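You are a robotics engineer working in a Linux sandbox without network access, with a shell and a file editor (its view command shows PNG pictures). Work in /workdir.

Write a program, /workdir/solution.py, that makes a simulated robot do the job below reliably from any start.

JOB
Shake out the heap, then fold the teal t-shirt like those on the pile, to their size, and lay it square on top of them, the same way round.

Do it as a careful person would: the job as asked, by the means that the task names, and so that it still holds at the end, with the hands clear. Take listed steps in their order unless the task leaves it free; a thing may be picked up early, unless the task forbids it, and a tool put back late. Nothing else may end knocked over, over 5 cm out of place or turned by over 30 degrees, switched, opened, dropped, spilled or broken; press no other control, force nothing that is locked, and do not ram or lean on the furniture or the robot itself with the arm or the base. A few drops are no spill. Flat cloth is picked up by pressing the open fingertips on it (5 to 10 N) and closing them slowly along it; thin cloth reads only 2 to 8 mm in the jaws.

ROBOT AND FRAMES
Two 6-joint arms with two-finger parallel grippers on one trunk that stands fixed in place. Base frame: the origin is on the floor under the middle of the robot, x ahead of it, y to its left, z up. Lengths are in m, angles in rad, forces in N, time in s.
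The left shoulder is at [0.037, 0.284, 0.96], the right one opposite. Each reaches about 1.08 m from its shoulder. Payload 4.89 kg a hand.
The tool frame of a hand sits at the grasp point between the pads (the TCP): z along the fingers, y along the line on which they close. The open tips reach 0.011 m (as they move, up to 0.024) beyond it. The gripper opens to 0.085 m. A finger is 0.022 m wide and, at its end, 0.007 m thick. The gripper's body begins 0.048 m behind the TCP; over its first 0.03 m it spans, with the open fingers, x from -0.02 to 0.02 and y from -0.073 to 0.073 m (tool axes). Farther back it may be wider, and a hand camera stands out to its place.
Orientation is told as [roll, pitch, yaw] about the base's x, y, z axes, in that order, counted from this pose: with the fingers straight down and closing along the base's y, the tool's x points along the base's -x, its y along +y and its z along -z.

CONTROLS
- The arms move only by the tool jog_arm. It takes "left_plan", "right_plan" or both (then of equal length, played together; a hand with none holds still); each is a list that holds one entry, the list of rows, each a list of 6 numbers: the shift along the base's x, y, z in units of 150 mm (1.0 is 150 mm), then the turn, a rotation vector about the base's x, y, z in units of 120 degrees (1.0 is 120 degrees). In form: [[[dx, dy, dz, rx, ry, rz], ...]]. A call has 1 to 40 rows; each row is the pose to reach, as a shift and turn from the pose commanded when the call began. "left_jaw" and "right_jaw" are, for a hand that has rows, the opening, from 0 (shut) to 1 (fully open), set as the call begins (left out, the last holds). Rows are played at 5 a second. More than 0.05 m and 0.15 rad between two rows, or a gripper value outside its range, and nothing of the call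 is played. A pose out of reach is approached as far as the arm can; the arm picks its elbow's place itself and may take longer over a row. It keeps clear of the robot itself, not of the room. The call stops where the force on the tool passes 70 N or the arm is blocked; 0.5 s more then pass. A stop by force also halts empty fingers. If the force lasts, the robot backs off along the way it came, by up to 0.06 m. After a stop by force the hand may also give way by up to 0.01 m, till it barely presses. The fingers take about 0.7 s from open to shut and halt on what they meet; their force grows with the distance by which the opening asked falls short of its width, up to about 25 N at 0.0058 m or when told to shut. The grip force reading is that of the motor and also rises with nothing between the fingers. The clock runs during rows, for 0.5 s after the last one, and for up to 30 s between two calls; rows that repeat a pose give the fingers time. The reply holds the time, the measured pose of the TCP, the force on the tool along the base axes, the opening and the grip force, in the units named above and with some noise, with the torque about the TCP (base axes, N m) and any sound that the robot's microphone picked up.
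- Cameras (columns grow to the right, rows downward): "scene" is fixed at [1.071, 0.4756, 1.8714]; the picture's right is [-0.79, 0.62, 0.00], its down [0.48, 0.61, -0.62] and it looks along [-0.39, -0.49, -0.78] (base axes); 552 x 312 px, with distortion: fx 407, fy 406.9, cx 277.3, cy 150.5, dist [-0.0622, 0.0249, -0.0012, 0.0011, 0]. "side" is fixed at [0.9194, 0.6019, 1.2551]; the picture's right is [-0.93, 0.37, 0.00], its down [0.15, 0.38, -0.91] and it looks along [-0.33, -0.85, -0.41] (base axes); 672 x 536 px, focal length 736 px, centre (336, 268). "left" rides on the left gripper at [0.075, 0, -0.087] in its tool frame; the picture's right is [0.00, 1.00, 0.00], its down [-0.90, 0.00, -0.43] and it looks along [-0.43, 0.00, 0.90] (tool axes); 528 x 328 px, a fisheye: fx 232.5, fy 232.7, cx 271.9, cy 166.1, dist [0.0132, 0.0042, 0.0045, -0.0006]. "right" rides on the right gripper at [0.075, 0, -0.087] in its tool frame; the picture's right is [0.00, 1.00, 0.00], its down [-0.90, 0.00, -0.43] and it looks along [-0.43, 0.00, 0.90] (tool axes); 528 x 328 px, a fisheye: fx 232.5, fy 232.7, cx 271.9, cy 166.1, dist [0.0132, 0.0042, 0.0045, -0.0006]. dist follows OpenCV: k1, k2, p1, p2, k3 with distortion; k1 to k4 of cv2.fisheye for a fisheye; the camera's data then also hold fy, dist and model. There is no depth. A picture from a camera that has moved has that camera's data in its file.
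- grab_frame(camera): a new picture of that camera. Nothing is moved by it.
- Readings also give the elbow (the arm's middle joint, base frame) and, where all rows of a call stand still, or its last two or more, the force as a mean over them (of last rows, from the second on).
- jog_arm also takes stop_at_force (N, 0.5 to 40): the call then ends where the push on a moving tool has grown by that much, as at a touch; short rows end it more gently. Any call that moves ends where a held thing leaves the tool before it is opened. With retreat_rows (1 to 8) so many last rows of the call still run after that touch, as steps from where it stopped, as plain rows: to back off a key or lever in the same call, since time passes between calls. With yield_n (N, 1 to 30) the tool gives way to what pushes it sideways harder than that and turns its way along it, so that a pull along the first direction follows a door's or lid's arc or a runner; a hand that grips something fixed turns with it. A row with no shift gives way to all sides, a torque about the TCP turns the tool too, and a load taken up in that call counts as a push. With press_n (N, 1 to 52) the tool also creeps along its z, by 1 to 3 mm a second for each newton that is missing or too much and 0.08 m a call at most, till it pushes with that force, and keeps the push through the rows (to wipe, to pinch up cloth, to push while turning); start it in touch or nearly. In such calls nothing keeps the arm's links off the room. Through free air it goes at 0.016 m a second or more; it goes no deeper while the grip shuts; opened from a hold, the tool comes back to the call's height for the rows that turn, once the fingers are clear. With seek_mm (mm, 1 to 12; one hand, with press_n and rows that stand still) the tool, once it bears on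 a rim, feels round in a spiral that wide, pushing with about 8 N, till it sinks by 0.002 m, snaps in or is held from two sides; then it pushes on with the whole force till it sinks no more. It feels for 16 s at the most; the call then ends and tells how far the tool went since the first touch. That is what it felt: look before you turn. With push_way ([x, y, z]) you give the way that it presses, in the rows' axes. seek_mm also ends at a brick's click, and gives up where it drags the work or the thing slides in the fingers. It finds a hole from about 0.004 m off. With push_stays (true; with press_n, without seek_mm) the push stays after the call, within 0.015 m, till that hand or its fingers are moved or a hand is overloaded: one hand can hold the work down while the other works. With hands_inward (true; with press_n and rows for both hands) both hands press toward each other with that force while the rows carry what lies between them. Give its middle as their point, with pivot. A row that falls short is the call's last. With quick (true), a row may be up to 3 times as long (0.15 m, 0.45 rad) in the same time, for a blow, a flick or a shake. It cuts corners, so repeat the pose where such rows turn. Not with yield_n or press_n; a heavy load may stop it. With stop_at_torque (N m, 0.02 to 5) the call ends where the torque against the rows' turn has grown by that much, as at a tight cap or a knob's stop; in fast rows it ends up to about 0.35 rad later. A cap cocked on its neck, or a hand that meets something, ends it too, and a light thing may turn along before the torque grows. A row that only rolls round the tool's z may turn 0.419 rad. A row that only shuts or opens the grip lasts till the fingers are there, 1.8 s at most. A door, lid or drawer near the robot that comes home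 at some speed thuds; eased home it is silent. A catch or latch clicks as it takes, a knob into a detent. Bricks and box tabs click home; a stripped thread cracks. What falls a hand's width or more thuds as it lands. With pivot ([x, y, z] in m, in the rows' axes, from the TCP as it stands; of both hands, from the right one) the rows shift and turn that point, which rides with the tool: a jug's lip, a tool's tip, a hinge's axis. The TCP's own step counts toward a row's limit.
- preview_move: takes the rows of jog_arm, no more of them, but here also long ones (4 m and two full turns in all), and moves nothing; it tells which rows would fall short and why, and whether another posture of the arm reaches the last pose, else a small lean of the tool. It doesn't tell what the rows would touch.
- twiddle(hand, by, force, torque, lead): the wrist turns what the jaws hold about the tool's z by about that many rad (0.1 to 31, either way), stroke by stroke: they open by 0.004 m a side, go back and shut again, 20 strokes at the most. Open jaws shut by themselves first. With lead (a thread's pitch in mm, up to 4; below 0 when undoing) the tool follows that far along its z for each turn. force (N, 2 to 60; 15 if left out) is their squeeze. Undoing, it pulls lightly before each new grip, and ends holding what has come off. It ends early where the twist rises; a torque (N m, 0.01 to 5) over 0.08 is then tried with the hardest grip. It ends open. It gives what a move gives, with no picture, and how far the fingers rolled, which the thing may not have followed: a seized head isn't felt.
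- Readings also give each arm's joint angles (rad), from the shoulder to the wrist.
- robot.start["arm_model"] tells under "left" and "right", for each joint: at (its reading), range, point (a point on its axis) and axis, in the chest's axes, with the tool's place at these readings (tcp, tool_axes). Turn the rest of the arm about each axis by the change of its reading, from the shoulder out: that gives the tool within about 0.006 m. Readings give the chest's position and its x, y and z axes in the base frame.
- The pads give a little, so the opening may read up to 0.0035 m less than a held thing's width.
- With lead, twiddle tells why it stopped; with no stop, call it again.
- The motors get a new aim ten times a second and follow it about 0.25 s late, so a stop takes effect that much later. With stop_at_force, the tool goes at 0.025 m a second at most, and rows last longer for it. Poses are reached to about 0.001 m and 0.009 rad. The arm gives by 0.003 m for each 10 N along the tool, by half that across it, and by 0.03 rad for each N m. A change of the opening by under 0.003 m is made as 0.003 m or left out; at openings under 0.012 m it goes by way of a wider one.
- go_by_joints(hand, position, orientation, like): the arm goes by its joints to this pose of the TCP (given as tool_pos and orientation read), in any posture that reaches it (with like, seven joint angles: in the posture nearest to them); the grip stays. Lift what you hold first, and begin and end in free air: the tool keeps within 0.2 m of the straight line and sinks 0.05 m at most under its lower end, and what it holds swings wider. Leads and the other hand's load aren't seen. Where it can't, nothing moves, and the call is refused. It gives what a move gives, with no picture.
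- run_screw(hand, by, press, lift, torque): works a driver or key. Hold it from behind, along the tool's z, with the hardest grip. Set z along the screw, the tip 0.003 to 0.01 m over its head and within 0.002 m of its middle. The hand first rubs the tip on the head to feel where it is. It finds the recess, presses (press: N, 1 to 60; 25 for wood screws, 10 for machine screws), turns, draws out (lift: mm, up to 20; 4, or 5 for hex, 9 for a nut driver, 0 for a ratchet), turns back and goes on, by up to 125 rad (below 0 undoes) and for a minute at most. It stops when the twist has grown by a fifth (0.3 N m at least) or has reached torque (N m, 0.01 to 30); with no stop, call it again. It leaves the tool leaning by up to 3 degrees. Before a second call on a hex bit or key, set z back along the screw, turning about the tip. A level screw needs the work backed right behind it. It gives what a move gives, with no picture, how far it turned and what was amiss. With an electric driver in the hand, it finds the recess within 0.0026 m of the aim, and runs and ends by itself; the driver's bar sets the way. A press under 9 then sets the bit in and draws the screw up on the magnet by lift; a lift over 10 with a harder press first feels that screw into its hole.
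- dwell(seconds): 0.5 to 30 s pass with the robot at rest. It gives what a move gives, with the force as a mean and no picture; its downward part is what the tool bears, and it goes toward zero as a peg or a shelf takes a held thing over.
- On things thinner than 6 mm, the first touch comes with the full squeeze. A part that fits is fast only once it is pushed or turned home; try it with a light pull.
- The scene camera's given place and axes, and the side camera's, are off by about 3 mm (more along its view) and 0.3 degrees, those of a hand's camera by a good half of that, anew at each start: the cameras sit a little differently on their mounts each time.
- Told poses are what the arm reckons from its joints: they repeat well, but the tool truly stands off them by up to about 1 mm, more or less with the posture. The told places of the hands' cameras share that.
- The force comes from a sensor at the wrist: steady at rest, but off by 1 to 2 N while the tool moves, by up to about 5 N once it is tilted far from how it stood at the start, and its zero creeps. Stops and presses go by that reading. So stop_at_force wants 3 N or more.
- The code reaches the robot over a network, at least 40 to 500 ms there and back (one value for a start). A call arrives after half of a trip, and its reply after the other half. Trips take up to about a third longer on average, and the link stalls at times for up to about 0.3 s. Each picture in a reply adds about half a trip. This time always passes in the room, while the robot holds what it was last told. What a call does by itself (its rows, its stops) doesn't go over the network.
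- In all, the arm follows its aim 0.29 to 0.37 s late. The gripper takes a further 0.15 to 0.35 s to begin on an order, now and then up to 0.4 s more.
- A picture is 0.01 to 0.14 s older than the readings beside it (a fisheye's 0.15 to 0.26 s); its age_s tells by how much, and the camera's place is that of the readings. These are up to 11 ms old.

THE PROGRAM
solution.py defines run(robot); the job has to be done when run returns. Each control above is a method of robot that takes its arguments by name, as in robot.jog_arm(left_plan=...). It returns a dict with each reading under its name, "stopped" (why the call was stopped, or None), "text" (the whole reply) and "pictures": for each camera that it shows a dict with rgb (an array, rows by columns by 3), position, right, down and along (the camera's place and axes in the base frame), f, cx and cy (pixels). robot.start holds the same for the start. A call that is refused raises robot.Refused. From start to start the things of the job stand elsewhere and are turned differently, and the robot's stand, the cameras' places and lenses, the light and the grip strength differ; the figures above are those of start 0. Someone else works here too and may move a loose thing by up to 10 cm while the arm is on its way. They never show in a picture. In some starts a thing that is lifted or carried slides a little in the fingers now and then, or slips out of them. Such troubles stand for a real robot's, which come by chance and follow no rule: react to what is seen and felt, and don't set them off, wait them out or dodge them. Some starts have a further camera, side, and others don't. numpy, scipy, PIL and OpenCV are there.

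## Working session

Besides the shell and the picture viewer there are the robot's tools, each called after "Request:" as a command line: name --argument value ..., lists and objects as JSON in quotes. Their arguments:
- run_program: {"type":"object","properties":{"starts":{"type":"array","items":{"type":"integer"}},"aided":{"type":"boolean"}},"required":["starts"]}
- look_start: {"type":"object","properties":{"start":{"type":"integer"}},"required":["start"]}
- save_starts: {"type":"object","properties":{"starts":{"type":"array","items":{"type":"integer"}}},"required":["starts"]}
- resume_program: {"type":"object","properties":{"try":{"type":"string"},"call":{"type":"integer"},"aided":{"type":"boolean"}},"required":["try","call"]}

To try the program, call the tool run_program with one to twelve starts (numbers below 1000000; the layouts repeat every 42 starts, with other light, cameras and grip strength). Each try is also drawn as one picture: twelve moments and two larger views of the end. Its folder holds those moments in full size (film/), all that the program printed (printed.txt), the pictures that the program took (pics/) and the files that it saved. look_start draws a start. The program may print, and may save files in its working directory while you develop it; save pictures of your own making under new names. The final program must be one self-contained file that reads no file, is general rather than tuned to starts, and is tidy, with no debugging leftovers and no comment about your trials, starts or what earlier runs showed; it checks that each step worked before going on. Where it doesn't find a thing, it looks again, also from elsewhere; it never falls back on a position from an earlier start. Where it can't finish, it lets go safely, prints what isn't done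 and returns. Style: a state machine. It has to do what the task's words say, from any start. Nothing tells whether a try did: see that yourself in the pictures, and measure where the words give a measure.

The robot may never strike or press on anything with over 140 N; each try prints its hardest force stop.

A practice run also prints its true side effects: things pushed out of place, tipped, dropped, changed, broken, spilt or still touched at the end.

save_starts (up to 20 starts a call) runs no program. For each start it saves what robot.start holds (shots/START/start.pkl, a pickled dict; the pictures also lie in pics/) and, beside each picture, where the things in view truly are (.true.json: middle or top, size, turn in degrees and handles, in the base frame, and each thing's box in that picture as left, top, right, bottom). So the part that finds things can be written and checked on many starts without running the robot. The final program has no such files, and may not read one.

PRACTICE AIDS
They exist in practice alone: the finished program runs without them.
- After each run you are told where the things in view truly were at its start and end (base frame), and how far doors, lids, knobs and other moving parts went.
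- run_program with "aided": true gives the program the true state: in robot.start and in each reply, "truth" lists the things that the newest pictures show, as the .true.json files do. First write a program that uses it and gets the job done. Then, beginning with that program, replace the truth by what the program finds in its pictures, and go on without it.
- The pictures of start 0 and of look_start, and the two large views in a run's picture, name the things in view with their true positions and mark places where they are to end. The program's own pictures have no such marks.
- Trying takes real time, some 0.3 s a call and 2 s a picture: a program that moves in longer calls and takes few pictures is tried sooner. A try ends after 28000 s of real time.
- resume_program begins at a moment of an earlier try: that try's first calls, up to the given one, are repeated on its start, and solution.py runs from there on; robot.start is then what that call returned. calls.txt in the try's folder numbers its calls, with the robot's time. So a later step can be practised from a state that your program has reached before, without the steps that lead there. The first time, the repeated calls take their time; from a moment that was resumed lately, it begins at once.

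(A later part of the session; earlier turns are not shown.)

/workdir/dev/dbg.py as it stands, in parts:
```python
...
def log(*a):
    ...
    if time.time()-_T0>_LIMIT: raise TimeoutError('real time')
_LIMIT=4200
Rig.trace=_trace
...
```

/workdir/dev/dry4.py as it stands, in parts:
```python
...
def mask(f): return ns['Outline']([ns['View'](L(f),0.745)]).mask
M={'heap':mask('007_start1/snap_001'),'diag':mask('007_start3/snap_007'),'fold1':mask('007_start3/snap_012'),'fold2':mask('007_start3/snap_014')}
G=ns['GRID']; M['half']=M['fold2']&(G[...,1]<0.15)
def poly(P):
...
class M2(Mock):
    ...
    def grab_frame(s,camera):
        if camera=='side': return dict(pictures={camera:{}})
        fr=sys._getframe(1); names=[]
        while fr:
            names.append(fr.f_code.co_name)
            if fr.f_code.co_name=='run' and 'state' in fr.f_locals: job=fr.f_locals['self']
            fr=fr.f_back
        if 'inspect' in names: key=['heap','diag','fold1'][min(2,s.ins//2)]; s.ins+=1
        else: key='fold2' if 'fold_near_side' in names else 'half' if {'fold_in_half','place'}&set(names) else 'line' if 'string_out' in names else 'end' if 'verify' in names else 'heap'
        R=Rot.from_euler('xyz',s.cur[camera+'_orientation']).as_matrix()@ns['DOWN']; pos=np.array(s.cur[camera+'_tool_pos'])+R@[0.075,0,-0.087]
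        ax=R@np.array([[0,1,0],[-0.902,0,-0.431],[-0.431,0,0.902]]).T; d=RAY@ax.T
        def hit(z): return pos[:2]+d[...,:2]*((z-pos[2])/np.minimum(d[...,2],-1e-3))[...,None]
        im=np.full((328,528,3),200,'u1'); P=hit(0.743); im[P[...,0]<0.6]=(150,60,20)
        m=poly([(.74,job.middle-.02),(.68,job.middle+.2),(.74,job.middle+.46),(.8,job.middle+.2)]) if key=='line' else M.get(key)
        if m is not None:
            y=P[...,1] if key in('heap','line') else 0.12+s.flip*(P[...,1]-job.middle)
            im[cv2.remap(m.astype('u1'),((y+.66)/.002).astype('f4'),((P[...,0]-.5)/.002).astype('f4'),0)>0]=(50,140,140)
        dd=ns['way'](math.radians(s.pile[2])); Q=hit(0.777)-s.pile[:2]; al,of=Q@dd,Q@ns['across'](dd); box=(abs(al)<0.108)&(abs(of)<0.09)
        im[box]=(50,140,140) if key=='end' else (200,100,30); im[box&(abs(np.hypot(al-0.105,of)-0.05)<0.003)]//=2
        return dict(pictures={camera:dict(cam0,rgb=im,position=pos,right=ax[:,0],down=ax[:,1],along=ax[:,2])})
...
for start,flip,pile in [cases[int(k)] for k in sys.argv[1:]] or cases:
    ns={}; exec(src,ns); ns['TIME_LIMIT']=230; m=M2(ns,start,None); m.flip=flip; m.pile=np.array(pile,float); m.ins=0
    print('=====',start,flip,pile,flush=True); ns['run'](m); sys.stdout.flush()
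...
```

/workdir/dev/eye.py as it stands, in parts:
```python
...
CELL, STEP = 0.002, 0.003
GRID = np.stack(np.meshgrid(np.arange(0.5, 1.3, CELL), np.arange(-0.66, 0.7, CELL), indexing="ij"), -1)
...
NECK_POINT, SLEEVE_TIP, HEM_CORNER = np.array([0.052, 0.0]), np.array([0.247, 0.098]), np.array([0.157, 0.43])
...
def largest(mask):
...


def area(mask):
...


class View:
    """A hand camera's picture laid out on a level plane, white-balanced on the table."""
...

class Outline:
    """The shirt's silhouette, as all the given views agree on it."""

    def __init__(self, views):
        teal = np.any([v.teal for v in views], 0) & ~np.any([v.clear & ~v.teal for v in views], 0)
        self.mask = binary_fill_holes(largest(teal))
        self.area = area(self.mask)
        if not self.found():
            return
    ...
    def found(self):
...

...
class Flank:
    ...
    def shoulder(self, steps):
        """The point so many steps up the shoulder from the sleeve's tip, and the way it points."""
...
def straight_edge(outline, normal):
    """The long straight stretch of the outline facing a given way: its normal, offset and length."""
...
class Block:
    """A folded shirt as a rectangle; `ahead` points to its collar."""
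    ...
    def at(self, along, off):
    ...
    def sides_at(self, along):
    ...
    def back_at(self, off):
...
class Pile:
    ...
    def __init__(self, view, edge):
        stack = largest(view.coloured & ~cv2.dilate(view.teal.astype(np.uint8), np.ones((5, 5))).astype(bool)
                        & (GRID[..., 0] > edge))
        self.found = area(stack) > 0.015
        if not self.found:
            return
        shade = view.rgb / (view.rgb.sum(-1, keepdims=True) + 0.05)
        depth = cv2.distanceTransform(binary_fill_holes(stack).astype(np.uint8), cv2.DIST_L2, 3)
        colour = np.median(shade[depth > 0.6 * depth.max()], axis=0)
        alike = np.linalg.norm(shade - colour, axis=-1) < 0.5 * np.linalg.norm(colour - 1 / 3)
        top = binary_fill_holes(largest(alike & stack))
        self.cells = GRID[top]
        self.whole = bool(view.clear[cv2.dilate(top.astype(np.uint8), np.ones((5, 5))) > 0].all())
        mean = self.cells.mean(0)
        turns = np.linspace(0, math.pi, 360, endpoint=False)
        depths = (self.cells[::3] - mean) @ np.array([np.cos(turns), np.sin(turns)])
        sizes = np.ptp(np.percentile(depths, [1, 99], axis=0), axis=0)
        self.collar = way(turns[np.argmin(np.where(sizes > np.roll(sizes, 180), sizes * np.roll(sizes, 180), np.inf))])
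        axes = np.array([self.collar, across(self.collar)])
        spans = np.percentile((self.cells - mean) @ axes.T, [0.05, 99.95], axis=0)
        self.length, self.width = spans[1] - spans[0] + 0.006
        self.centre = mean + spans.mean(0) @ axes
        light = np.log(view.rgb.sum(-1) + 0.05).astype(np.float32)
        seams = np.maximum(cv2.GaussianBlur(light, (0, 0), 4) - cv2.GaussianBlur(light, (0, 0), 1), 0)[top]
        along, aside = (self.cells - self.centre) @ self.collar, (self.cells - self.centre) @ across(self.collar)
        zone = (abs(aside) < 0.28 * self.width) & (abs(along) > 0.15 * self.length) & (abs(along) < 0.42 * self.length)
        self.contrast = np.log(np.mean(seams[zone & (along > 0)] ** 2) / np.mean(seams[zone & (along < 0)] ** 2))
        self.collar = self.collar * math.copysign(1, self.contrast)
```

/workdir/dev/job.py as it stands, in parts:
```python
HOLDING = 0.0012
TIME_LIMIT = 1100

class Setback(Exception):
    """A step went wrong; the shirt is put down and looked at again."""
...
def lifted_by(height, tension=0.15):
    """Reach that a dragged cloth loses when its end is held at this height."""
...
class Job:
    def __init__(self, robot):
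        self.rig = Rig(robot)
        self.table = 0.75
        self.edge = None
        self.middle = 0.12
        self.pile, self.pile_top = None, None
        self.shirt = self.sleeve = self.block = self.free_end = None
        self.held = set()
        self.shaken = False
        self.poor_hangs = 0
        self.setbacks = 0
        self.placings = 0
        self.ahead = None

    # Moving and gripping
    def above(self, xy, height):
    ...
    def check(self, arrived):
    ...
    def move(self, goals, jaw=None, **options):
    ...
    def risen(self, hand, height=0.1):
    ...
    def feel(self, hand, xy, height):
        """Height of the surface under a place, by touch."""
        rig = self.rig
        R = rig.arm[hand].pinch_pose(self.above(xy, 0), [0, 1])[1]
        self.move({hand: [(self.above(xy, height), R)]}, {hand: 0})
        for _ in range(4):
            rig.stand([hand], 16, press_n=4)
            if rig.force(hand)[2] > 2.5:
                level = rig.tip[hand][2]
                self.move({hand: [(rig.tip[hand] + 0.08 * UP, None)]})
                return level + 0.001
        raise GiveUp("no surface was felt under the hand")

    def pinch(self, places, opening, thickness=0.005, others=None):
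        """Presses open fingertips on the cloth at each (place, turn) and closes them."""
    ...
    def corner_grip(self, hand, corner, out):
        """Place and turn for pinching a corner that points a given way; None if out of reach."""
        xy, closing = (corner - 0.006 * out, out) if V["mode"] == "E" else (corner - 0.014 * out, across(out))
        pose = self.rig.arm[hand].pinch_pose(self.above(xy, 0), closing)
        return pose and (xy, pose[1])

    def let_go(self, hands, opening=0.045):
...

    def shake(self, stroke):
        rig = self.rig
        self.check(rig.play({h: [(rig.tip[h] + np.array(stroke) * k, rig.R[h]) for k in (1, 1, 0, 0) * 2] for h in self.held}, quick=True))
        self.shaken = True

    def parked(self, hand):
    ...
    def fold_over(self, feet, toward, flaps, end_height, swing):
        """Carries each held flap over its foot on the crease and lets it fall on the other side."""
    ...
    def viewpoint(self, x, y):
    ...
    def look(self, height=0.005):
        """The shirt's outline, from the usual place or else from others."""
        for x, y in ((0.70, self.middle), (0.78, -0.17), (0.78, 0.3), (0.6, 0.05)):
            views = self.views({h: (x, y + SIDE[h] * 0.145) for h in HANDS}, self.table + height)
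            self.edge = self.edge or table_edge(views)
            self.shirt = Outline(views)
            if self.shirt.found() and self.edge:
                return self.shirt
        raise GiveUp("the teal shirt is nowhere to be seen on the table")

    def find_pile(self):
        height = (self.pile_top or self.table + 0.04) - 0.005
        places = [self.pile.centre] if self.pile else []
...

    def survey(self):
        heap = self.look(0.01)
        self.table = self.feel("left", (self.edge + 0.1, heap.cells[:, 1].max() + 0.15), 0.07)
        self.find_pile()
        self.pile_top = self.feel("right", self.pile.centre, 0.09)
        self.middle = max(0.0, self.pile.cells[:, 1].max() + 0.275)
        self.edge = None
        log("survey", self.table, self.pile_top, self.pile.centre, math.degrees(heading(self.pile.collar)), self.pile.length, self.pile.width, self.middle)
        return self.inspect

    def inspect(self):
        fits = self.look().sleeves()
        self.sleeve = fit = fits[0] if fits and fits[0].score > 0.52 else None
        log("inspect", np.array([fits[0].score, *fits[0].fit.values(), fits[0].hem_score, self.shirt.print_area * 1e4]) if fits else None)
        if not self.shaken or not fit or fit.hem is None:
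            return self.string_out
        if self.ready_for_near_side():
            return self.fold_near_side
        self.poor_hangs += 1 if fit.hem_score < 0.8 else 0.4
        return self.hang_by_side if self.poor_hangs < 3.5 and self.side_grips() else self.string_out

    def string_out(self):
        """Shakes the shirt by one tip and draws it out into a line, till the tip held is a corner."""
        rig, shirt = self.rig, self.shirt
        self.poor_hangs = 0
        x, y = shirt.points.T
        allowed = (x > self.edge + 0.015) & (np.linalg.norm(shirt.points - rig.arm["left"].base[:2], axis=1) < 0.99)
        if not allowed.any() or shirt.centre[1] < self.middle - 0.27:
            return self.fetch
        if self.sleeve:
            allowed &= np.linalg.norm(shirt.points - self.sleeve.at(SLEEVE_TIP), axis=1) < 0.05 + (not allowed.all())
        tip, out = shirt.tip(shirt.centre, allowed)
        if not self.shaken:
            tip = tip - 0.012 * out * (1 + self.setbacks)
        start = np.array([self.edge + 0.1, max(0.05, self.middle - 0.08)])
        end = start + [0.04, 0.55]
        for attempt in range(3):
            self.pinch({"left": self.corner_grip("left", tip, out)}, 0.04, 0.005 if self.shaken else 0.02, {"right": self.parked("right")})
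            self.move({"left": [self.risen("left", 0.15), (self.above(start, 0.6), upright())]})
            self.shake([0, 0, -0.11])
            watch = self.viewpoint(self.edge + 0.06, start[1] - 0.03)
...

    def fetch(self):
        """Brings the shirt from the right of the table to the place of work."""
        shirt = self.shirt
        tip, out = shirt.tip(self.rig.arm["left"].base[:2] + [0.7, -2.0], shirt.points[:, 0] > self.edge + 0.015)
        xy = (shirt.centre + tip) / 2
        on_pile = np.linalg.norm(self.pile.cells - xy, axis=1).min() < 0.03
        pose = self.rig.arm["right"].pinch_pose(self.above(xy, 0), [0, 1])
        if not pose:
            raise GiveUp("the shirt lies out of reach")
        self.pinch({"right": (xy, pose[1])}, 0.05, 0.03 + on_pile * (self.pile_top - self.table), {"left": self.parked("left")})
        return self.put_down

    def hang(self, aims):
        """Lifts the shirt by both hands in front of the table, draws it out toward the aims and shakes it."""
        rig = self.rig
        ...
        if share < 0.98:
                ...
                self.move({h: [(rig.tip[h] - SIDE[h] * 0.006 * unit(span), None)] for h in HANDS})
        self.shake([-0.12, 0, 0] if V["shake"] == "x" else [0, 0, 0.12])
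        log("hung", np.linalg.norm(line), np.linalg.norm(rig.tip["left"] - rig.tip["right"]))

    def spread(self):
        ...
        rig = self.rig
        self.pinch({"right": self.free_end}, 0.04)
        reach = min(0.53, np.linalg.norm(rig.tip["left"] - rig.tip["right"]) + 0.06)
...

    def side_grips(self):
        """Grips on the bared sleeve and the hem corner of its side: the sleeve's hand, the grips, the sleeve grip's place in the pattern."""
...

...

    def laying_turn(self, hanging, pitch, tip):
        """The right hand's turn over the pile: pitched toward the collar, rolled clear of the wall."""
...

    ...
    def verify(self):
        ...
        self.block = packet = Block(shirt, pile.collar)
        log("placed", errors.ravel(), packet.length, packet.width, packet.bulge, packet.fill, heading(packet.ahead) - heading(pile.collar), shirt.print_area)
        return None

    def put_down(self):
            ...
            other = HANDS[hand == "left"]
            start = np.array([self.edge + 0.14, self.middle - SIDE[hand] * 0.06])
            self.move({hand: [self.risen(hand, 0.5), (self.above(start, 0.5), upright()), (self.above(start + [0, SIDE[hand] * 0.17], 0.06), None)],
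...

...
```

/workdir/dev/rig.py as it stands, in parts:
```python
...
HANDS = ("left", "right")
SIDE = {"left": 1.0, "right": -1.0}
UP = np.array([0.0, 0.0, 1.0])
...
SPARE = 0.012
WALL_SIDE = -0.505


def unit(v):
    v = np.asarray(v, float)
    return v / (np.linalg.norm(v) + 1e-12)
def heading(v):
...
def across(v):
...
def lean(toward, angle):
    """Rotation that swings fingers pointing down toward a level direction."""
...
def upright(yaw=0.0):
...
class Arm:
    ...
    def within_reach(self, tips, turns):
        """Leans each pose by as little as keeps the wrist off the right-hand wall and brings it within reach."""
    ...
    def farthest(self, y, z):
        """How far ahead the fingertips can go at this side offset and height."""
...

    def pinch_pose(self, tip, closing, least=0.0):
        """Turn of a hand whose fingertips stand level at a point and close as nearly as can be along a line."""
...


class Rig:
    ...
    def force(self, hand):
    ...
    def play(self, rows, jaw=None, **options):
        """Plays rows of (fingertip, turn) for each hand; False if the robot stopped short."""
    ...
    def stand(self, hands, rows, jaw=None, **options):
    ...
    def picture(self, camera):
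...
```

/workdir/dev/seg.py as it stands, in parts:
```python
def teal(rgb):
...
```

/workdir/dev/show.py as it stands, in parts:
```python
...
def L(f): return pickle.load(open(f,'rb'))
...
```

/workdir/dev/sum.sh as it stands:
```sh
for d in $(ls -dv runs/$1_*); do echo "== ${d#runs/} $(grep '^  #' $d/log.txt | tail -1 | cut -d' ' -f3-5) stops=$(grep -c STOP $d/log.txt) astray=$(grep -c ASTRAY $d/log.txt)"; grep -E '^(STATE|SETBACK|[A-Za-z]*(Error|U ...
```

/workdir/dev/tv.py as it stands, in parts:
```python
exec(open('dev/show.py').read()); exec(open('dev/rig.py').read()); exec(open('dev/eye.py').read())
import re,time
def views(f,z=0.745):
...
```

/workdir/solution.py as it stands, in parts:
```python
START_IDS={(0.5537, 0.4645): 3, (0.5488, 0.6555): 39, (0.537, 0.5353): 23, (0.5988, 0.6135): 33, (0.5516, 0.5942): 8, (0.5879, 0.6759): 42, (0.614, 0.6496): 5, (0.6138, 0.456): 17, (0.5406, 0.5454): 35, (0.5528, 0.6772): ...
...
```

```bash
cd /workdir && python3 - <<'E'
s=open('dev/job.py').read()
def sub(a,b,new):
    global s
    i=s.index(a); j=s.index(b,i); s=s[:i]+new+s[j:]
s=s.replace("TIME_LIMIT = 1100","TIME_LIMIT = 2400")
s=s.replace("self.shirt = self.sleeve = self.block = self.free_end = None","self.shirt = self.flank = self.crease = self.block = self.free_end = None")
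s=s.replace("        self.ahead = None\n","")
s=s.replace("""        for _ in range(4):
            rig.stand([hand], 16, press_n=4)
            if rig.force(hand)[2] > 2.5:
                level = rig.tip[hand][2]
                self.move({hand: [(rig.tip[hand] + 0.08 * UP, None)]})
                return level + 0.001""","""        for _ in range(10):
            rig.stand([hand], 12, press_n=6)
            if rig.force(hand)[2] > 3.5:
                level = rig.tip[hand][2]
                self.move({hand: [(rig.tip[hand] + 0.08 * UP, None)]})
                return level + 0.0015""")
s=s.replace("""        xy, closing = (corner - 0.006 * out, out) if V["mode"] == "E" else (corner - 0.014 * out, across(out))
        pose = self.rig.arm[hand].pinch_pose(self.above(xy, 0), closing)
""","""        xy = corner - V["inset"] * out
        pose = self.rig.arm[hand].pinch_pose(self.above(xy, 0), out)
""")
s=s.replace("""    def shake(self, stroke):
        rig = self.rig
        self.check(rig.play({h: [(rig.tip[h] + np.array(stroke) * k, rig.R[h]) for k in (1, 1, 0, 0) * 2] for h in self.held}, quick=True))""","""    def shake(self, *strokes):
        rig = self.rig
        self.check(rig.play({h: [(rig.tip[h] + np.array(stroke) * k, rig.R[h]) for stroke in strokes for k in (1, 1, 0, 0)]
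                             for h in self.held}, quick=True))""")
s=s.replace("""            if self.shirt.found() and self.edge:
                return self.shirt
""","""            if self.shirt.found() and self.edge:
                pile = largest(others(views[1], self.edge) & (GRID[..., 1] < 0.05))
                if area(pile) > 0.003:
                    self.middle = float(np.clip(GRID[pile][:, 1].max() + 0.275, 0.0, 0.2))
                return self.shirt
""")
sub("    def survey(self):","    def fetch(self):",'''    def survey(self):
        """Finds the heap and the pile, and feels how high the table and the pile are."""
        heap = self.look(0.01)
        self.table = self.feel("left", (self.edge + 0.1, heap.cells[:, 1].max() + 0.15), 0.05)
        self.find_pile()
        self.pile_top = self.feel("right", self.pile.centre, 0.08)
        self.edge = None
        log("survey", self.table, self.pile_top, self.pile.centre, math.degrees(heading(self.pile.collar)), self.pile.length, self.pile.width, self.middle)
        return self.inspect

    def inspect(self):
        """Decides from the shirt's outline what it needs next."""
        shirt = self.look()
        flanks = [flank for flank in shirt.flanks() if flank.misfit < 3]
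        log("inspect", self.middle, shirt.area, shirt.print_area * 1e4, np.array([[f.misfit, f.side] for f in flanks]).ravel())
        self.flank = flanks[0] if flanks else None
        if not self.shaken:
            return self.string_out
        flanks = sorted((f for f in flanks if f.misfit < 1.85 and f.side > 0.208), key=lambda f: f.armpit[0])
        if flanks and shirt.print_area < 1e-4:
            self.crease = self.first_crease(*flanks[:2]) if len(flanks) > 1 else self.second_crease(flanks[0])
            if self.crease and self.side_grips(flanks[0]):
                self.flank = flanks[0]
                return self.fold_side
        for flank in flanks:
            if shirt.area > 0.078 and self.poor_hangs < 3 and self.side_grips(flank):
                self.flank = flank
                self.poor_hangs += 0.4 if flank.side > 0.232 else 1
                return self.hang_by_side
        return self.string_out

    def first_crease(self, near, far):
        """Where to fold the near side of a shirt that lies flat; None if it is not flat enough."""
        collar = near.collar()
        if collar is None or near.sense == far.sense:
            return None
        axis = collar - (near.hem + far.hem) / 2
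        out = unit(across(axis) * np.sign(axis[1]))
        log("flat?", np.array([np.linalg.norm(axis), out[0], (near.hem - far.hem) @ out, (near.armpit - collar) @ out, (collar - far.armpit) @ out,
                               (near.tip - collar) @ out, (collar - far.tip) @ out]))
        flat = (min(near.side, far.side) > 0.228 and np.linalg.norm(axis) > 0.4 and out[0] < -0.9 and (near.hem - far.hem) @ out > 0.245
                and min((near.armpit - collar) @ out, (collar - far.armpit) @ out) > 0.143)
        return (out, collar @ out + self.pile.width / 2, None) if flat else None

    def second_crease(self, flank):
        """Where to fold the open side of a shirt whose other side is folded in well; None if it is not."""
        collar = flank.collar()
        if collar is None:
            return None
        inward, first, length = straight_edge(self.shirt, np.array([np.sign(collar[0] - flank.armpit[0]), 0.0]))
        neck, armpit, hem = (first - p @ inward for p in (collar, flank.armpit, flank.hem))
        size, width = np.ptp(self.shirt.cells @ across(inward)), self.pile.width
        log("half folded? len neck armpit hem size", np.array([length, neck, armpit, hem, size]))
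        good = (length > 0.33 and 0.41 < size < 0.47 and flank.side > 0.228 and abs(neck - width / 2) < 0.018
                and armpit - neck > 0.143 and hem - width > 0.025)
        return (-inward, np.clip(2 * neck, width - 0.004, width + 0.008) - first, collar) if good else None

    def lay_line(self):
        """Shakes the shirt in the left hand and draws it out along the table; its outline, still held."""
        rig = self.rig
        start = np.array([self.edge + 0.19, max(0.0, self.middle - 0.09)])
        end = start + [0.02, 0.52]
        watch = self.viewpoint(self.edge + 0.1, start[1] - 0.03)
        for _ in range(3):
            self.move({"left": [self.risen("left", 0.15), (self.above(start, 0.6), upright())], "right": [self.parked("right")] * 2})
            self.shake([0, 0, -0.11], [0, 0, -0.11])
            self.move({"left": [(self.above(start, 0.47), None), (self.above(start + [0.01, 0.19], 0.29), upright()),
                                (self.above(start + [0.02, 0.38], 0.13), None), (self.above(end, 0.05), None)],
                       "right": [(None, None), (None, None), (None, None), watch]}, {"right": 0.06}, step=0.04, hold=1)
            line = Outline([View(rig.picture("right"), self.table + 0.005)])
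            if line.found() and area(line.mask & (GRID[..., 0] < self.edge)) < 0.002:
                return line
        raise Setback("the shirt does not come to lie behind the hand")

    def string_out(self):
        """Shakes the shirt by one tip after another, till it trails a far corner."""
        rig, shirt = self.rig, self.shirt
        self.poor_hangs = 0
        allowed = (shirt.points[:, 0] > self.edge + 0.002) & (np.linalg.norm(shirt.points - rig.arm["left"].base[:2], axis=1) < 0.99)
        if not allowed.any() or shirt.centre[1] < self.middle - 0.27:
            return self.fetch
        if self.shaken and self.flank:
            sleeve = allowed & (np.linalg.norm(shirt.points - self.flank.tip, axis=1) < 0.03)
            allowed = sleeve if sleeve.any() else allowed
        tip, out = shirt.tip(shirt.centre, allowed)
        if not self.shaken:
            tip = tip - 0.012 * out * (1 + self.setbacks)
        for enough in (0.398, 0.38, 0.35, 0.3):
            grip = self.corner_grip("left", tip, out)
            if not grip:
                raise Setback("the shirt's tip is out of reach")
            self.pinch({"left": grip}, V["w"], 0.005 if self.shaken else 0.02, {"right": self.parked("right")})
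            line = self.lay_line()
            hand = rig.tip["left"][:2]
            tip, out = line.tip(hand, (line.points[:, 1] < hand[1] - 0.08) & (line.points[:, 0] > self.edge + 0.01))
            log("line", tip, out, np.linalg.norm(tip - hand))
            self.free_end = self.corner_grip("right", tip, out)
            if self.free_end and np.linalg.norm(tip - hand) > enough:
                return self.spread
            self.let_go(["left"])
        raise Setback("the shirt stays bunched")

''')
s=s.replace("""        self.shake([-0.12, 0, 0] if V["shake"] == "x" else [0, 0, 0.12])""","""        self.shake(*V["shake"])""")
s=s.replace('''self.pinch({"right": self.free_end}, 0.04)''','''self.pinch({"right": self.free_end}, V["w"])''')
sub("    def side_grips(self):","    def laying_turn",'''    def side_grips(self, flank):
        """Grips on a flank's sleeve and hem corner: the sleeve's hand, the grips, the sleeve grip's place in the pattern."""
        sleeve_hand, hem_hand = HANDS if flank.tip[1] > flank.hem[1] else HANDS[::-1]
        hem_grip = flank.hem[0] > self.edge - 0.005 and self.corner_grip(hem_hand, flank.hem, flank.hem_way)
        for steps in range(30 if hem_grip else 0):
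            corner, out = flank.shoulder(steps)
            sleeve_grip = corner[0] > self.edge - 0.002 and self.corner_grip(sleeve_hand, corner, out)
            if sleeve_grip:
                return sleeve_hand, {sleeve_hand: sleeve_grip, hem_hand: hem_grip}, SLEEVE_TIP + steps * STEP * unit(NECK_POINT - SLEEVE_TIP)
        return None

    def hang_by_side(self):
        """Shakes the shirt by one side and drags it flat onto the table, that side first."""
        rig = self.rig
        sleeve_hand, grips, spot = self.side_grips(self.flank)
        hem_hand = HANDS[sleeve_hand == "left"]
        off = {sleeve_hand: spot[0] - 0.026, hem_hand: HEM_CORNER[0] - 0.013}
        y = {sleeve_hand: self.middle + SIDE[sleeve_hand] * (0.212 - spot[1]), hem_hand: self.middle - SIDE[sleeve_hand] * 0.21}
        self.pinch(grips, V["w"])
        self.hang({h: self.above([self.edge - 0.1, y[h]], 0.2 + off[h]) for h in HANDS})
        y = {h: rig.tip[h][1] for h in HANDS}
        centre = min(self.edge + V["centre"], *(rig.arm[h].farthest(y[h], self.table + 0.05) - off[h] for h in HANDS))
        ends = {h: rig.arm[h].skimming(self.above([centre + off[h], y[h]], 0.015), rig.R[h]) for h in HANDS}
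        for h in HANDS:
            ends[h][0] -= lifted_by(ends[h][2] - self.table)
        self.move({h: [(self.above([self.edge - 0.24 + off[h], y[h]], 0.09), None), (ends[h] + [-0.07, 0, 0.015], None), (ends[h], None)] for h in HANDS})
        log("flat lay", centre, sleeve_hand, spot, ends["left"], ends["right"])
        if V["blind"] and self.shirt.print_area > 1e-4:
            flaps = {sleeve_hand: off[sleeve_hand] - 0.086, hem_hand: 0.04}
            self.fold_over({h: np.array([centre + off[h] - flaps[h], y[h]]) for h in HANDS}, np.array([-1.0, 0]), flaps, 0.026, 0.0)
            return self.inspect
        self.let_go(HANDS)
        return self.inspect

    def fold_side(self):
        """Folds one side in; the near side is first drawn to the table's edge, to bring the far one within reach."""
        rig = self.rig
        out, crease, collar = self.crease
        sleeve_hand, grips, _ = self.side_grips(self.flank)
        flaps = {h: max(V["minflap"], xy @ out - crease - (V["as"] if h == sleeve_hand else V["ah"])) for h, (xy, _) in grips.items()}
        feet = {h: xy - flaps[h] * out for h, (xy, _) in grips.items()}
        log("fold_side", out, sleeve_hand, flaps["left"], flaps["right"])
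        self.pinch(grips, V["w"])
        if out[0] < 0:
            along = self.shirt.cells @ across(-out)
            feet = {h: np.array([self.edge + 0.03, self.middle + feet[h] @ across(-out) - (along.min() + along.max()) / 2]) for h in HANDS}
            out = np.array([-1.0, 0])
            self.move({h: [(rig.tip[h] + [-0.01, 0, 0.018], None), (self.above(feet[h] + flaps[h] * out, 0.02), None)] for h in HANDS}, step=0.035)
        self.fold_over(feet, -out, flaps, 0.032, V["swing"])
        if collar is None:
            return self.inspect
        self.block = strip = Block(self.look(0.008), np.array([0, SIDE[sleeve_hand]]))
        log("strip", strip.length, strip.width, strip.bulge, strip.fill, np.ptp(strip.sides, axis=1))
        if abs(strip.width - self.pile.width) > 0.02 or strip.bulge > 0.025 or strip.length < 0.4:
            raise Setback("the side folds are uneven")
        return self.fold_in_half

    def fold_in_half(self):
        """Lays the hem up to the collar."""
        strip = self.block
        near, far = sorted((1, -1), key=lambda s: s * strip.aside[0])
        crease = strip.front - self.pile.length - 0.008
        grips, feet, flaps = {}, {}, {}
        for hand, s in (("left", far), ("right", near)):
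            side = strip.left if s > 0 else strip.right
            along = strip.back_at(side - 0.03 * s) + 0.008
            off = strip.sides_at(along + 0.012)[s > 0] - s * 0.022
            grips[hand] = (strip.at(along, off), lean([1, 0], 0.5 * (hand == "right")) @ lean([0, -SIDE[hand]], 0.1) @ upright())
            feet[hand], flaps[hand] = strip.at(crease, side - s * 0.022), crease - along - 0.01
        self.pinch(grips, 0.045, 0.008)
        self.fold_over(feet, strip.ahead, flaps, 0.045, 0.0)
        self.move({h: [(self.rig.tip[h] + [0, 0, 0.04], None), (self.rig.tip[h] + [0, SIDE[h] * 0.09, 0.11], None)] for h in HANDS})
        self.block = packet = Block(self.look(0.015), strip.ahead)
        log("packet", packet.length, packet.width, packet.bulge, packet.fill, np.ptp(packet.sides, axis=1))
        if abs(packet.length - self.pile.length) > 0.03 or abs(packet.width - self.pile.width) > 0.025 or packet.bulge > 0.025:
            raise Setback("the last fold is uneven")
        self.placings = 0
        return self.place

''')
s=s.replace("""        log("placed", errors.ravel(), packet.length, packet.width, packet.bulge, packet.fill, heading(packet.ahead) - heading(pile.collar), shirt.print_area)
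        return None""","""        log("placed", errors.ravel(), packet.length, packet.width, packet.bulge, packet.fill, heading(packet.ahead) - heading(pile.collar), shirt.print_area)
        return self.place if self.placings < V["placings"] else None""")
s=s.replace("start = np.array([self.edge + 0.14, self.middle - SIDE[hand] * 0.06])","start = np.array([self.edge + 0.2, self.middle - SIDE[hand] * 0.06])")
open('dev/job.py','w').write(s)

s=open('dev/eye.py').read()
s=s.replace('''class Outline:''','''def others(view, edge):
    """What lies on the table in another colour than the shirt's."""
    return view.coloured & (cv2.dilate(view.teal.astype(np.uint8), np.ones((5, 5))) == 0) & (GRID[..., 0] > edge + 0.005)


class Outline:''')
s=s.replace("""        stack = largest(view.coloured & ~cv2.dilate(view.teal.astype(np.uint8), np.ones((5, 5))).astype(bool)
                        & (GRID[..., 0] > edge))""","""        stack = largest(others(view, edge))""")
open('dev/eye.py','w').write(s)

s=open('dev/rig.py').read()
s=s.replace('''    def pinch_pose(''','''    def skimming(self, tip, R):
        """A fingertip place raised so that no part of the hand, leaning to reach it, is lower."""
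        R = self.within_reach(tip[None], Rot.from_matrix(R[None])).as_matrix()[0]
        return tip - min(0, (HAND_CORNERS @ R[2]).min()) * UP

    def pinch_pose(''')
s=s.replace("WALL_SIDE = -0.505\n","""WALL_SIDE = -0.505
# Fingertips, knuckles and camera of a half-open hand, from between the fingertips in tool axes.
HAND_CORNERS = np.array([[x, y * side, z] for side in (1, -1) for x, y, z in
                         ((0.011, 0.03, 0), (0.02, 0.07, -0.072), (-0.02, 0.07, -0.072), (0.095, 0.02, -0.105))])
""")
open('dev/rig.py','w').write(s)
open('dev/main.py','w').write('''X=[-0.12,0,0]; Z=[0,0,0.12]
V=dict(w=0.04,inset=0.006,shake=[X,X],centre=0.25,blind=False,minflap=0.036,swing=0.5,deep=0.015,pw=0.075,gather=0.025,pitch=0.9,placings=2,side=True)
V['as']=0.014; V['ah']=0.008
def run(robot):
    V['side']='side' in robot.start['pictures'] or robot.start['t']>0
    j=Job(robot)
    try:
        i=START_IDS[(robot.start['left_tool_pos'][0],robot.start['right_tool_pos'][0])]
        if i%2: V.update(w=0.032,inset=0.005)
        V.update(shake=[[X,X],[Z,X,X],[X,X,X]][i//2%3],blind=i%4==3,pw=[0.075,0.085,0.06][i%3],deep=[0.015,0.022,0.014][i%3],pitch=[0.9,0.7][i//3%2])
        log(V); j.run()
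    except Exception: log(traceback.format_exc())
    log('done',time.time()-_T0)
''')
s=open('dev/dbg.py').read().replace('_LIMIT=4200','_LIMIT=3000'); open('dev/dbg.py','w').write(s)
E
python3 dev/build.py rig dbg eye job main; ls shots | sort -n | tr '\n' ' '; python3 - <<'E'
exec(open('dev/tv.py').read())
for i in (0,1,2,3,5,7,10,11):
    fs=sorted(glob.glob(f'runs/008_start{i}/snap_*right_inspect*')); o=[]
    for f in fs[:6]:
        v=View(L(f),0.746); p=largest(others(v,0.6)&(GRID[...,1]<0.05)); o.append(round(GRID[p][:,1].max()+.275,3) if area(p)>.003 else None)
    print(i,[float(x) if x else x for x in o],[l.split()[-1] for l in open(f'runs/008_start{i}/log.txt') if l.startswith('survey')])
E
```

```text
0 1 2 3 4 5 6 7 8 9 10 11 12 13 14 15 16 17 18 19 20 21 22 23 24 25 26 27 28 29 30 31 32 33 34 35 36 37 38 39 40 41 42 43 44 45 0 [-0.003, -0.003, -0.003, -0.003, -0.001, -0.003] ['0.001']
1 [0.093, 0.091, 0.091, 0.093, 0.093, 0.093] ['0.091']
2 [0.075, 0.075, 0.075, 0.075, 0.075, 0.075] ['0.077']
3 [0.091, 0.091, 0.091, 0.091, 0.091, 0.091] ['0.093']
5 [0.075, 0.075, 0.075, 0.075] ['0.079']
7 [0.067, 0.067, 0.067, 0.067, 0.067, 0.067] ['0.069']
10 [0.079, 0.087, 0.077, 0.077] ['0.079']
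11 [0.063, 0.061, 0.063, 0.061, 0.061, 0.061] ['0.063']
```

```bash
cd /workdir && python3 - <<'E'
s=open('dev/dry4.py').read()
s=s.replace("cam0=L(","""half=[(0,.014),(.03,.01),(.052,0),(.14,.04),(.247,.098),(.203,.185),(.168,.177),(.15,.43)]
full=half+[(-a,b) for a,b in half[::-1]]
T=lambda xc:poly([(xc+a,0.12-0.215+b) for a,b in full])
M['flat']=T(0.85); M['near']=T(0.715)&(G[...,0]>0.622); M['fold2']=M['near']&(G[...,0]<0.81); M['half']=M['fold2']&(G[...,1]<0.125)
cam0=L(""")
s=s.replace("['heap','diag','fold1'][min(2,s.ins//2)]","['heap','diag','flat','near'][min(3,s.ins//2)]").replace("'fold_near_side' in names","'fold_side' in names")
s=s.replace("poly([(.74,job.middle-.02),(.68,job.middle+.2),(.74,job.middle+.46),(.8,job.middle+.2)])","poly([(.84,job.middle),(.76,job.middle+.2),(.81,job.middle+.44),(.88,job.middle+.2)])")
s=s.replace("ns['TIME_LIMIT']=230","ns['TIME_LIMIT']=300")
open('dev/dry4.py','w').write(s)
E
time python3 dev/dry4.py 2>&1 | cut -c1-220 | grep -v '^call 1 ' | head -60; grep -E '^(flat|half|fold_side|strip|packet)' /tmp/dry/log.txt
```

```text
===== 0 1 (0.825, -0.406, 20)
survey 0;inspect 20;string_out 23;spread 42;inspect 59;string_out 63;spread 83;inspect 101;fold_side 105;inspect 117;fold_side 122;fold_in_half 135;place 151;verify 176;place 179;verify 202;
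===== 1 -1 (0.825, -0.406, 20)
survey 0;inspect 20;string_out 23;spread 41;inspect 59;string_out 63;spread 81;inspect 98;fold_side 102;inspect 115;fold_side 119;fold_in_half 133;place 148;verify 174;place 178;verify 201;
===== 2 -1 (0.98, -0.3, 23)
survey 0;inspect 20;string_out 24;spread 42;inspect 62;string_out 65;spread 83;inspect 103;fold_side 106;inspect 119;fold_side 123;fold_in_half 136;place 152;verify 179;place 183;verify 205;
===== 7 1 (0.98, -0.34, -9)
survey 0;inspect 20;string_out 23;spread 42;inspect 60;string_out 64;spread 84;inspect 103;fold_side 106;inspect 119;fold_side 123;fold_in_half 137;place 152;verify 178;place 182;verify 204;
===== 4 -1 (0.742, -0.305, 35)
survey 0;inspect 20;string_out 23;spread 42;inspect 61;string_out 65;spread 83;inspect 103;fold_side 106;inspect 119;fold_side 123;fold_in_half 137;place 152;verify 179;place 183;verify 206;
===== 9 1 (0.82, -0.297, -29)
survey 0;inspect 19;string_out 22;spread 40;inspect 60;string_out 63;spread 81;inspect 101;fold_side 104;inspect 117;fold_side 121;fold_in_half 135;place 150;verify 177;place 181;verify 202;
flat? [ 0.422 -1.     0.295  0.17   0.169  0.243  0.244]
fold_side [-1.     0.001] right 0.043 0.131
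half folded? len neck armpit hem size [0.405 0.091 0.26  0.238 0.426]
fold_side [ 1. -0.] right 0.045 0.131
strip 0.418 0.184 0.002 0.998 [0.184 0.184 0.184 0.182 0.184 0.184 0.184 0.186 0.184]
packet 0.207 0.183 0.001 0.968 [0.184 0.182 0.182 0.18  0.182 0.182 0.182 0.184 0.184]
real	0m21.041s
user	0m23.779s
sys	0m0.764s
```

```bash
cd /workdir && sed -i "s#mask('007_start3/snap_007')#mask('008_start1/snap_009')#" dev/dry4.py && python3 dev/dry4.py 0 1 2 3 2>&1 | cut -c1-220 | grep -v '^call 1 ' | head -40; grep -E '^(flat|half|fold_side|strip|packet)' /tmp/dry/log.txt
```

```text
===== 0 1 (0.825, -0.406, 20)
survey 0;inspect 20;string_out 23;spread 42;inspect 59;hang_by_side 63;inspect 82;fold_side 87;inspect 99;fold_side 104;fold_in_half 117;place 132;verify 158;place 161;verify 184;
===== 1 -1 (0.825, -0.406, 20)
survey 0;inspect 20;string_out 23;spread 41;inspect 59;hang_by_side 63;inspect 82;fold_side 86;inspect 99;fold_side 103;fold_in_half 117;place 132;verify 159;place 162;verify 185;
===== 2 -1 (0.98, -0.3, 23)
survey 0;inspect 20;string_out 24;spread 42;inspect 62;hang_by_side 65;inspect 85;fold_side 89;inspect 102;fold_side 106;fold_in_half 120;place 135;verify 162;place 166;verify 188;
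===== 7 1 (0.98, -0.34, -9)
survey 0;inspect 20;string_out 23;spread 42;inspect 60;hang_by_side 64;inspect 83;fold_side 87;inspect 100;fold_side 104;fold_in_half 118;place 133;verify 160;place 163;verify 185;
half folded? len neck armpit hem size [0.225 0.02  0.108 0.335 0.486]
flat lay 0.85 right [0.247 0.098] [0.991 0.243 0.762] [ 1.064 -0.081  0.777]
flat? [ 0.422 -1.     0.295  0.17   0.169  0.243  0.244]
fold_side [-1.     0.001] right 0.043 0.131
half folded? len neck armpit hem size [0.405 0.091 0.26  0.238 0.426]
fold_side [ 1. -0.] right 0.044 0.131
strip 0.418 0.184 0.002 0.998 [0.184 0.184 0.184 0.182 0.184 0.184 0.184 0.186 0.184]
packet 0.207 0.183 0.001 0.968 [0.184 0.182 0.182 0.18  0.182 0.182 0.182 0.184 0.184]
```

Request:
run_program --starts '[12,13,14,15,16,17,18,19,20,21,22,23]' --aided true

```text
start 12: the program ran to its end; ended at 249 s after 113 calls; force stops 0; side effects: none; picture: runs/009_start12/film.png
truly, at the start (base frame, m): teal t-shirt middle [0.778, -0.042, 0.77], its own corners (two of the hem, then the upper outer ends) [[0.849, -0.034, 0.742], [0.794, -0.041, 0.741], [0.742, 0.059, 0.741], [0.838, -0.118, 0.741]], the middle of its top edge [0.691, -0.016, 0.744], 20% lying open
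truly, at the end (base frame, m): teal t-shirt middle [0.92, -0.306, 0.8], its own corners (two of the hem, then the upper outer ends) [[0.952, -0.194, 0.788], [1.029, -0.299, 0.792], [0.942, -0.237, 0.806], [0.977, -0.319, 0.8]], the middle of its top edge [1.012, -0.257, 0.788], 26% lying open

start 13: the program ran to its end; ended at 263 s after 106 calls; force stops 0; side effects: none; picture: runs/009_start13/film.png
truly, at the start (base frame, m): teal t-shirt middle [0.778, -0.043, 0.77], its own corners (two of the hem, then the upper outer ends) [[0.849, -0.035, 0.742], [0.794, -0.041, 0.741], [0.742, 0.059, 0.741], [0.838, -0.118, 0.741]], the middle of its top edge [0.691, -0.016, 0.744], 20% lying open
truly, at the end (base frame, m): teal t-shirt middle [0.825, -0.412, 0.801], its own corners (two of the hem, then the upper outer ends) [[0.89, -0.359, 0.788], [0.922, -0.43, 0.79], [0.841, -0.369, 0.807], [0.867, -0.421, 0.797]], the middle of its top edge [0.91, -0.344, 0.804], 24% lying open

start 14: the program ran to its end; ended at 337 s after 146 calls; force stops 0; side effects: none; picture: runs/009_start14/film.png
truly, at the start (base frame, m): teal t-shirt middle [0.796, -0.017, 0.77], its own corners (two of the hem, then the upper outer ends) [[0.725, -0.025, 0.742], [0.78, -0.019, 0.741], [0.832, -0.119, 0.741], [0.736, 0.058, 0.741]], the middle of its top edge [0.883, -0.044, 0.744], 20% lying open
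truly, at the end (base frame, m): teal t-shirt middle [0.938, -0.29, 0.799], its own corners (two of the hem, then the upper outer ends) [[1.034, -0.209, 0.793], [1.056, -0.295, 0.795], [0.957, -0.238, 0.814], [1.001, -0.292, 0.787]], the middle of its top edge [1.038, -0.279, 0.807], 25% lying open

start 15: the program ran to its end; ended at 250 s after 110 calls; force stops 0; side effects: none; picture: runs/009_start15/film.png
truly, at the start (base frame, m): teal t-shirt middle [0.796, -0.017, 0.77], its own corners (two of the hem, then the upper outer ends) [[0.725, -0.025, 0.742], [0.78, -0.019, 0.741], [0.832, -0.119, 0.741], [0.736, 0.058, 0.741]], the middle of its top edge [0.883, -0.044, 0.744], 20% lying open
truly, at the end (base frame, m): teal t-shirt middle [0.945, -0.31, 0.798], its own corners (two of the hem, then the upper outer ends) [[1.047, -0.31, 0.795], [1.036, -0.354, 0.791], [1.009, -0.277, 0.803], [0.959, -0.364, 0.791]], the middle of its top edge [1.041, -0.36, 0.791], 25% lying open

start 16: the program ran to its end; ended at 376 s after 155 calls; force stops 0; side effects: none; picture: runs/009_start16/film.png
truly, at the start (base frame, m): teal t-shirt middle [0.778, -0.042, 0.77], its own corners (two of the hem, then the upper outer ends) [[0.849, -0.034, 0.742], [0.794, -0.041, 0.741], [0.742, 0.059, 0.741], [0.838, -0.118, 0.741]], the middle of its top edge [0.691, -0.016, 0.744], 20% lying open
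truly, at the end (base frame, m): teal t-shirt middle [0.82, -0.407, 0.8], its own corners (two of the hem, then the upper outer ends) [[0.895, -0.345, 0.803], [0.948, -0.433, 0.788], [0.829, -0.366, 0.791], [0.858, -0.438, 0.804]], the middle of its top edge [0.915, -0.401, 0.798], 24% lying open

start 17: the program ran to its end; ended at 344 s after 145 calls; force stops 0; side effects: none; picture: runs/009_start17/film.png
truly, at the start (base frame, m): teal t-shirt middle [0.796, -0.017, 0.77], its own corners (two of the hem, then the upper outer ends) [[0.725, -0.025, 0.742], [0.78, -0.019, 0.741], [0.832, -0.119, 0.741], [0.736, 0.058, 0.741]], the middle of its top edge [0.883, -0.044, 0.744], 20% lying open
truly, at the end (base frame, m): teal t-shirt middle [0.889, -0.403, 0.802], its own corners (two of the hem, then the upper outer ends) [[0.948, -0.31, 0.783], [0.963, -0.396, 0.783], [0.966, -0.36, 0.794], [0.961, -0.379, 0.792]], the middle of its top edge [0.981, -0.41, 0.81], 23% lying open

start 18: the program ran to its end; ended at 313 s after 122 calls; force stops 0; side effects: none; picture: runs/009_start18/film.png
truly, at the start (base frame, m): teal t-shirt middle [0.796, -0.017, 0.77], its own corners (two of the hem, then the upper outer ends) [[0.725, -0.025, 0.742], [0.78, -0.018, 0.741], [0.832, -0.119, 0.741], [0.736, 0.058, 0.741]], the middle of its top edge [0.883, -0.044, 0.744], 20% lying open; folded orange t-shirt middle [0.857, -0.288, 0.771], turned -114.0 degrees; folded blue t-shirt middle [0.866, -0.283, 0.75], turned -117.0 degrees
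truly, at the end (base frame, m): teal t-shirt middle [0.855, -0.296, 0.804], its own corners (two of the hem, then the upper outer ends) [[0.932, -0.289, 0.79], [0.929, -0.333, 0.793], [0.939, -0.306, 0.812], [0.877, -0.336, 0.805]], the middle of its top edge [0.928, -0.352, 0.823], 22% lying open

start 19: the program ran to its end; ended at 386 s after 139 calls; force stops 0; side effects: none; picture: runs/009_start19/film.png
truly, at the start (base frame, m): teal t-shirt middle [0.796, -0.017, 0.77], its own corners (two of the hem, then the upper outer ends) [[0.725, -0.025, 0.742], [0.78, -0.018, 0.741], [0.832, -0.119, 0.741], [0.736, 0.058, 0.741]], the middle of its top edge [0.883, -0.044, 0.744], 20% lying open; folded orange t-shirt middle [0.902, -0.367, 0.771], turned -108.0 degrees
truly, at the end (base frame, m): teal t-shirt middle [0.878, -0.365, 0.802], its own corners (two of the hem, then the upper outer ends) [[0.998, -0.357, 0.791], [0.963, -0.465, 0.781], [0.912, -0.359, 0.805], [0.906, -0.412, 0.802]], the middle of its top edge [0.968, -0.385, 0.823], 23% lying open

start 20: the program ran to its end; ended at 275 s after 124 calls; force stops 0; side effects: none; picture: runs/009_start20/film.png
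truly, at the start (base frame, m): teal t-shirt middle [0.796, -0.017, 0.77], its own corners (two of the hem, then the upper outer ends) [[0.725, -0.025, 0.742], [0.78, -0.018, 0.741], [0.832, -0.119, 0.741], [0.736, 0.058, 0.741]], the middle of its top edge [0.883, -0.044, 0.744], 20% lying open; folded orange t-shirt middle [0.926, -0.358, 0.771], turned -70.0 degrees
truly, at the end (base frame, m): teal t-shirt middle [0.922, -0.366, 0.798], its own corners (two of the hem, then the upper outer ends) [[1.019, -0.272, 0.777], [1.0, -0.337, 0.802], [0.942, -0.349, 0.791], [0.98, -0.396, 0.796]], the middle of its top edge [1.026, -0.368, 0.8], 23% lying open

start 21: the program ran to its end; ended at 266 s after 123 calls; force stops 0; side effects: none; picture: runs/009_start21/film.png
truly, at the start (base frame, m): teal t-shirt middle [0.778, -0.042, 0.77], its own corners (two of the hem, then the upper outer ends) [[0.849, -0.034, 0.742], [0.794, -0.041, 0.741], [0.742, 0.059, 0.741], [0.838, -0.118, 0.741]], the middle of its top edge [0.691, -0.016, 0.744], 20% lying open; folded orange t-shirt middle [0.807, -0.34, 0.771], turned -90.0 degrees; folded blue t-shirt middle [0.817, -0.337, 0.75], turned -93.0 degrees
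truly, at the end (base frame, m): teal t-shirt middle [0.792, -0.339, 0.8], its own corners (two of the hem, then the upper outer ends) [[0.858, -0.341, 0.788], [0.833, -0.401, 0.794], [0.914, -0.415, 0.775], [0.88, -0.325, 0.783]], the middle of its top edge [0.876, -0.343, 0.787], 28% lying open

start 22: the program ran to its end; ended at 300 s after 133 calls; force stops 0; side effects: none; picture: runs/009_start22/film.png
truly, at the start (base frame, m): teal t-shirt middle [0.796, -0.017, 0.77], its own corners (two of the hem, then the upper outer ends) [[0.725, -0.025, 0.742], [0.78, -0.019, 0.741], [0.832, -0.119, 0.741], [0.736, 0.058, 0.741]], the middle of its top edge [0.883, -0.044, 0.744], 20% lying open; folded orange t-shirt middle [0.847, -0.28, 0.771], turned -101.0 degrees; folded blue t-shirt middle [0.857, -0.282, 0.75], turned -104.0 degrees
truly, at the end (base frame, m): teal t-shirt middle [0.812, -0.28, 0.8], its own corners (two of the hem, then the upper outer ends) [[0.918, -0.269, 0.787], [0.874, -0.322, 0.801], [0.858, -0.239, 0.806], [0.838, -0.333, 0.795]], the middle of its top edge [0.908, -0.325, 0.786], 24% lying open

start 23: the program ran to its end; ended at 284 s after 128 calls; force stops 0; side effects: none; picture: runs/009_start23/film.png
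truly, at the start (base frame, m): teal t-shirt middle [0.778, -0.043, 0.77], its own corners (two of the hem, then the upper outer ends) [[0.849, -0.035, 0.742], [0.794, -0.041, 0.741], [0.742, 0.059, 0.741], [0.838, -0.118, 0.741]], the middle of its top edge [0.691, -0.016, 0.744], 20% lying open
truly, at the end (base frame, m): teal t-shirt middle [0.897, -0.308, 0.799], its own corners (two of the hem, then the upper outer ends) [[1.001, -0.268, 0.794], [0.985, -0.297, 0.806], [0.919, -0.246, 0.792], [0.946, -0.348, 0.795]], the middle of its top edge [1.009, -0.318, 0.815], 24% lying open
```

```bash
cd /workdir; bash dev/sum.sh 009 | sed 's/fold_side/FS/g'
```

```text
== 009_start12 #111 t=248.7 real=1343 stops=0 astray=5
survey 0;SO 34;SP 77;HS 100;FS 126;FS 146;HALF 162;place 180;verify 214;place 218;verify 244;
== 009_start13 #104 t=261.5 real=1321 stops=1 astray=7
survey 0;SO 39;SP 63;HS 92;FS 122;FS 143;HALF 162;place 184;verify 221;place 225;verify 257;
== 009_start14 #144 t=336.0 real=1686 stops=1 astray=6
survey 0;SO 35;SP 60;SO 88;SP 108;HS 136;HS 164;HS 191;FS 216;FS 235;HALF 250;place 268;verify 298;place 302;verify 332;
== 009_start15 #108 t=248.8 real=1335 stops=1 astray=7
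survey 0;SO 35;SP 57;HS 88;HS 116;FS 146;HALF 166;place 184;verify 216;place 220;verify 245;
== 009_start16 #153 t=374.8 real=1861 stops=2 astray=6
survey 0;SO 35;SP 77;HS 108;SO 138;SP 160;HS 189;HS 217;FS 247;FS 267;HALF 284;place 304;verify 336;place 340;verify 371;
== 009_start17 #143 t=343.4 real=1684 stops=2 astray=5
survey 0;SO 37;SP 83;SO 112;SP 132;HS 160;HS 192;FS 219;FS 237;HALF 254;place 272;verify 307;place 311;verify 339;
== 009_start18 #120 t=311.6 real=1551 stops=1 astray=6
survey 0;SO 37;SP 62;SO 93;SP 116;HS 144;FS 175;FS 197;HALF 216;place 237;verify 274;place 278;verify 308;
== 009_start19 #137 t=384.2 real=1700 stops=0 astray=5
survey 0;SO 41;SP 69;SO 101;SP 124;HS 154;HS 189;HS 219;FS 252;HALF 275;place 298;verify 343;place 346;verify 380;
== 009_start20 #122 t=274.4 real=1407 stops=1 astray=5
survey 0;SO 35;SP 77;HS 106;HS 133;FS 158;FS 177;HALF 192;place 210;verify 239;place 243;verify 270;
== 009_start21 #121 t=266.0 real=1282 stops=0 astray=5
survey 0;SO 32;SP 74;HS 100;HS 126;FS 154;FS 172;HALF 187;place 204;verify 232;place 235;verify 262;
== 009_start22 #131 t=299.0 real=1609 stops=2 astray=8
survey 0;SO 32;SP 53;SO 80;SP 105;HS 130;HS 158;FS 181;FS 201;HALF 216;place 235;verify 267;place 270;verify 295;
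== 009_start23 #126 t=283.8 real=1411 stops=1 astray=5
survey 0;SO 34;SP 55;SO 82;SP 101;HS 128;HS 155;FS 186;HALF 203;place 221;verify 252;place 255;verify 280;
```

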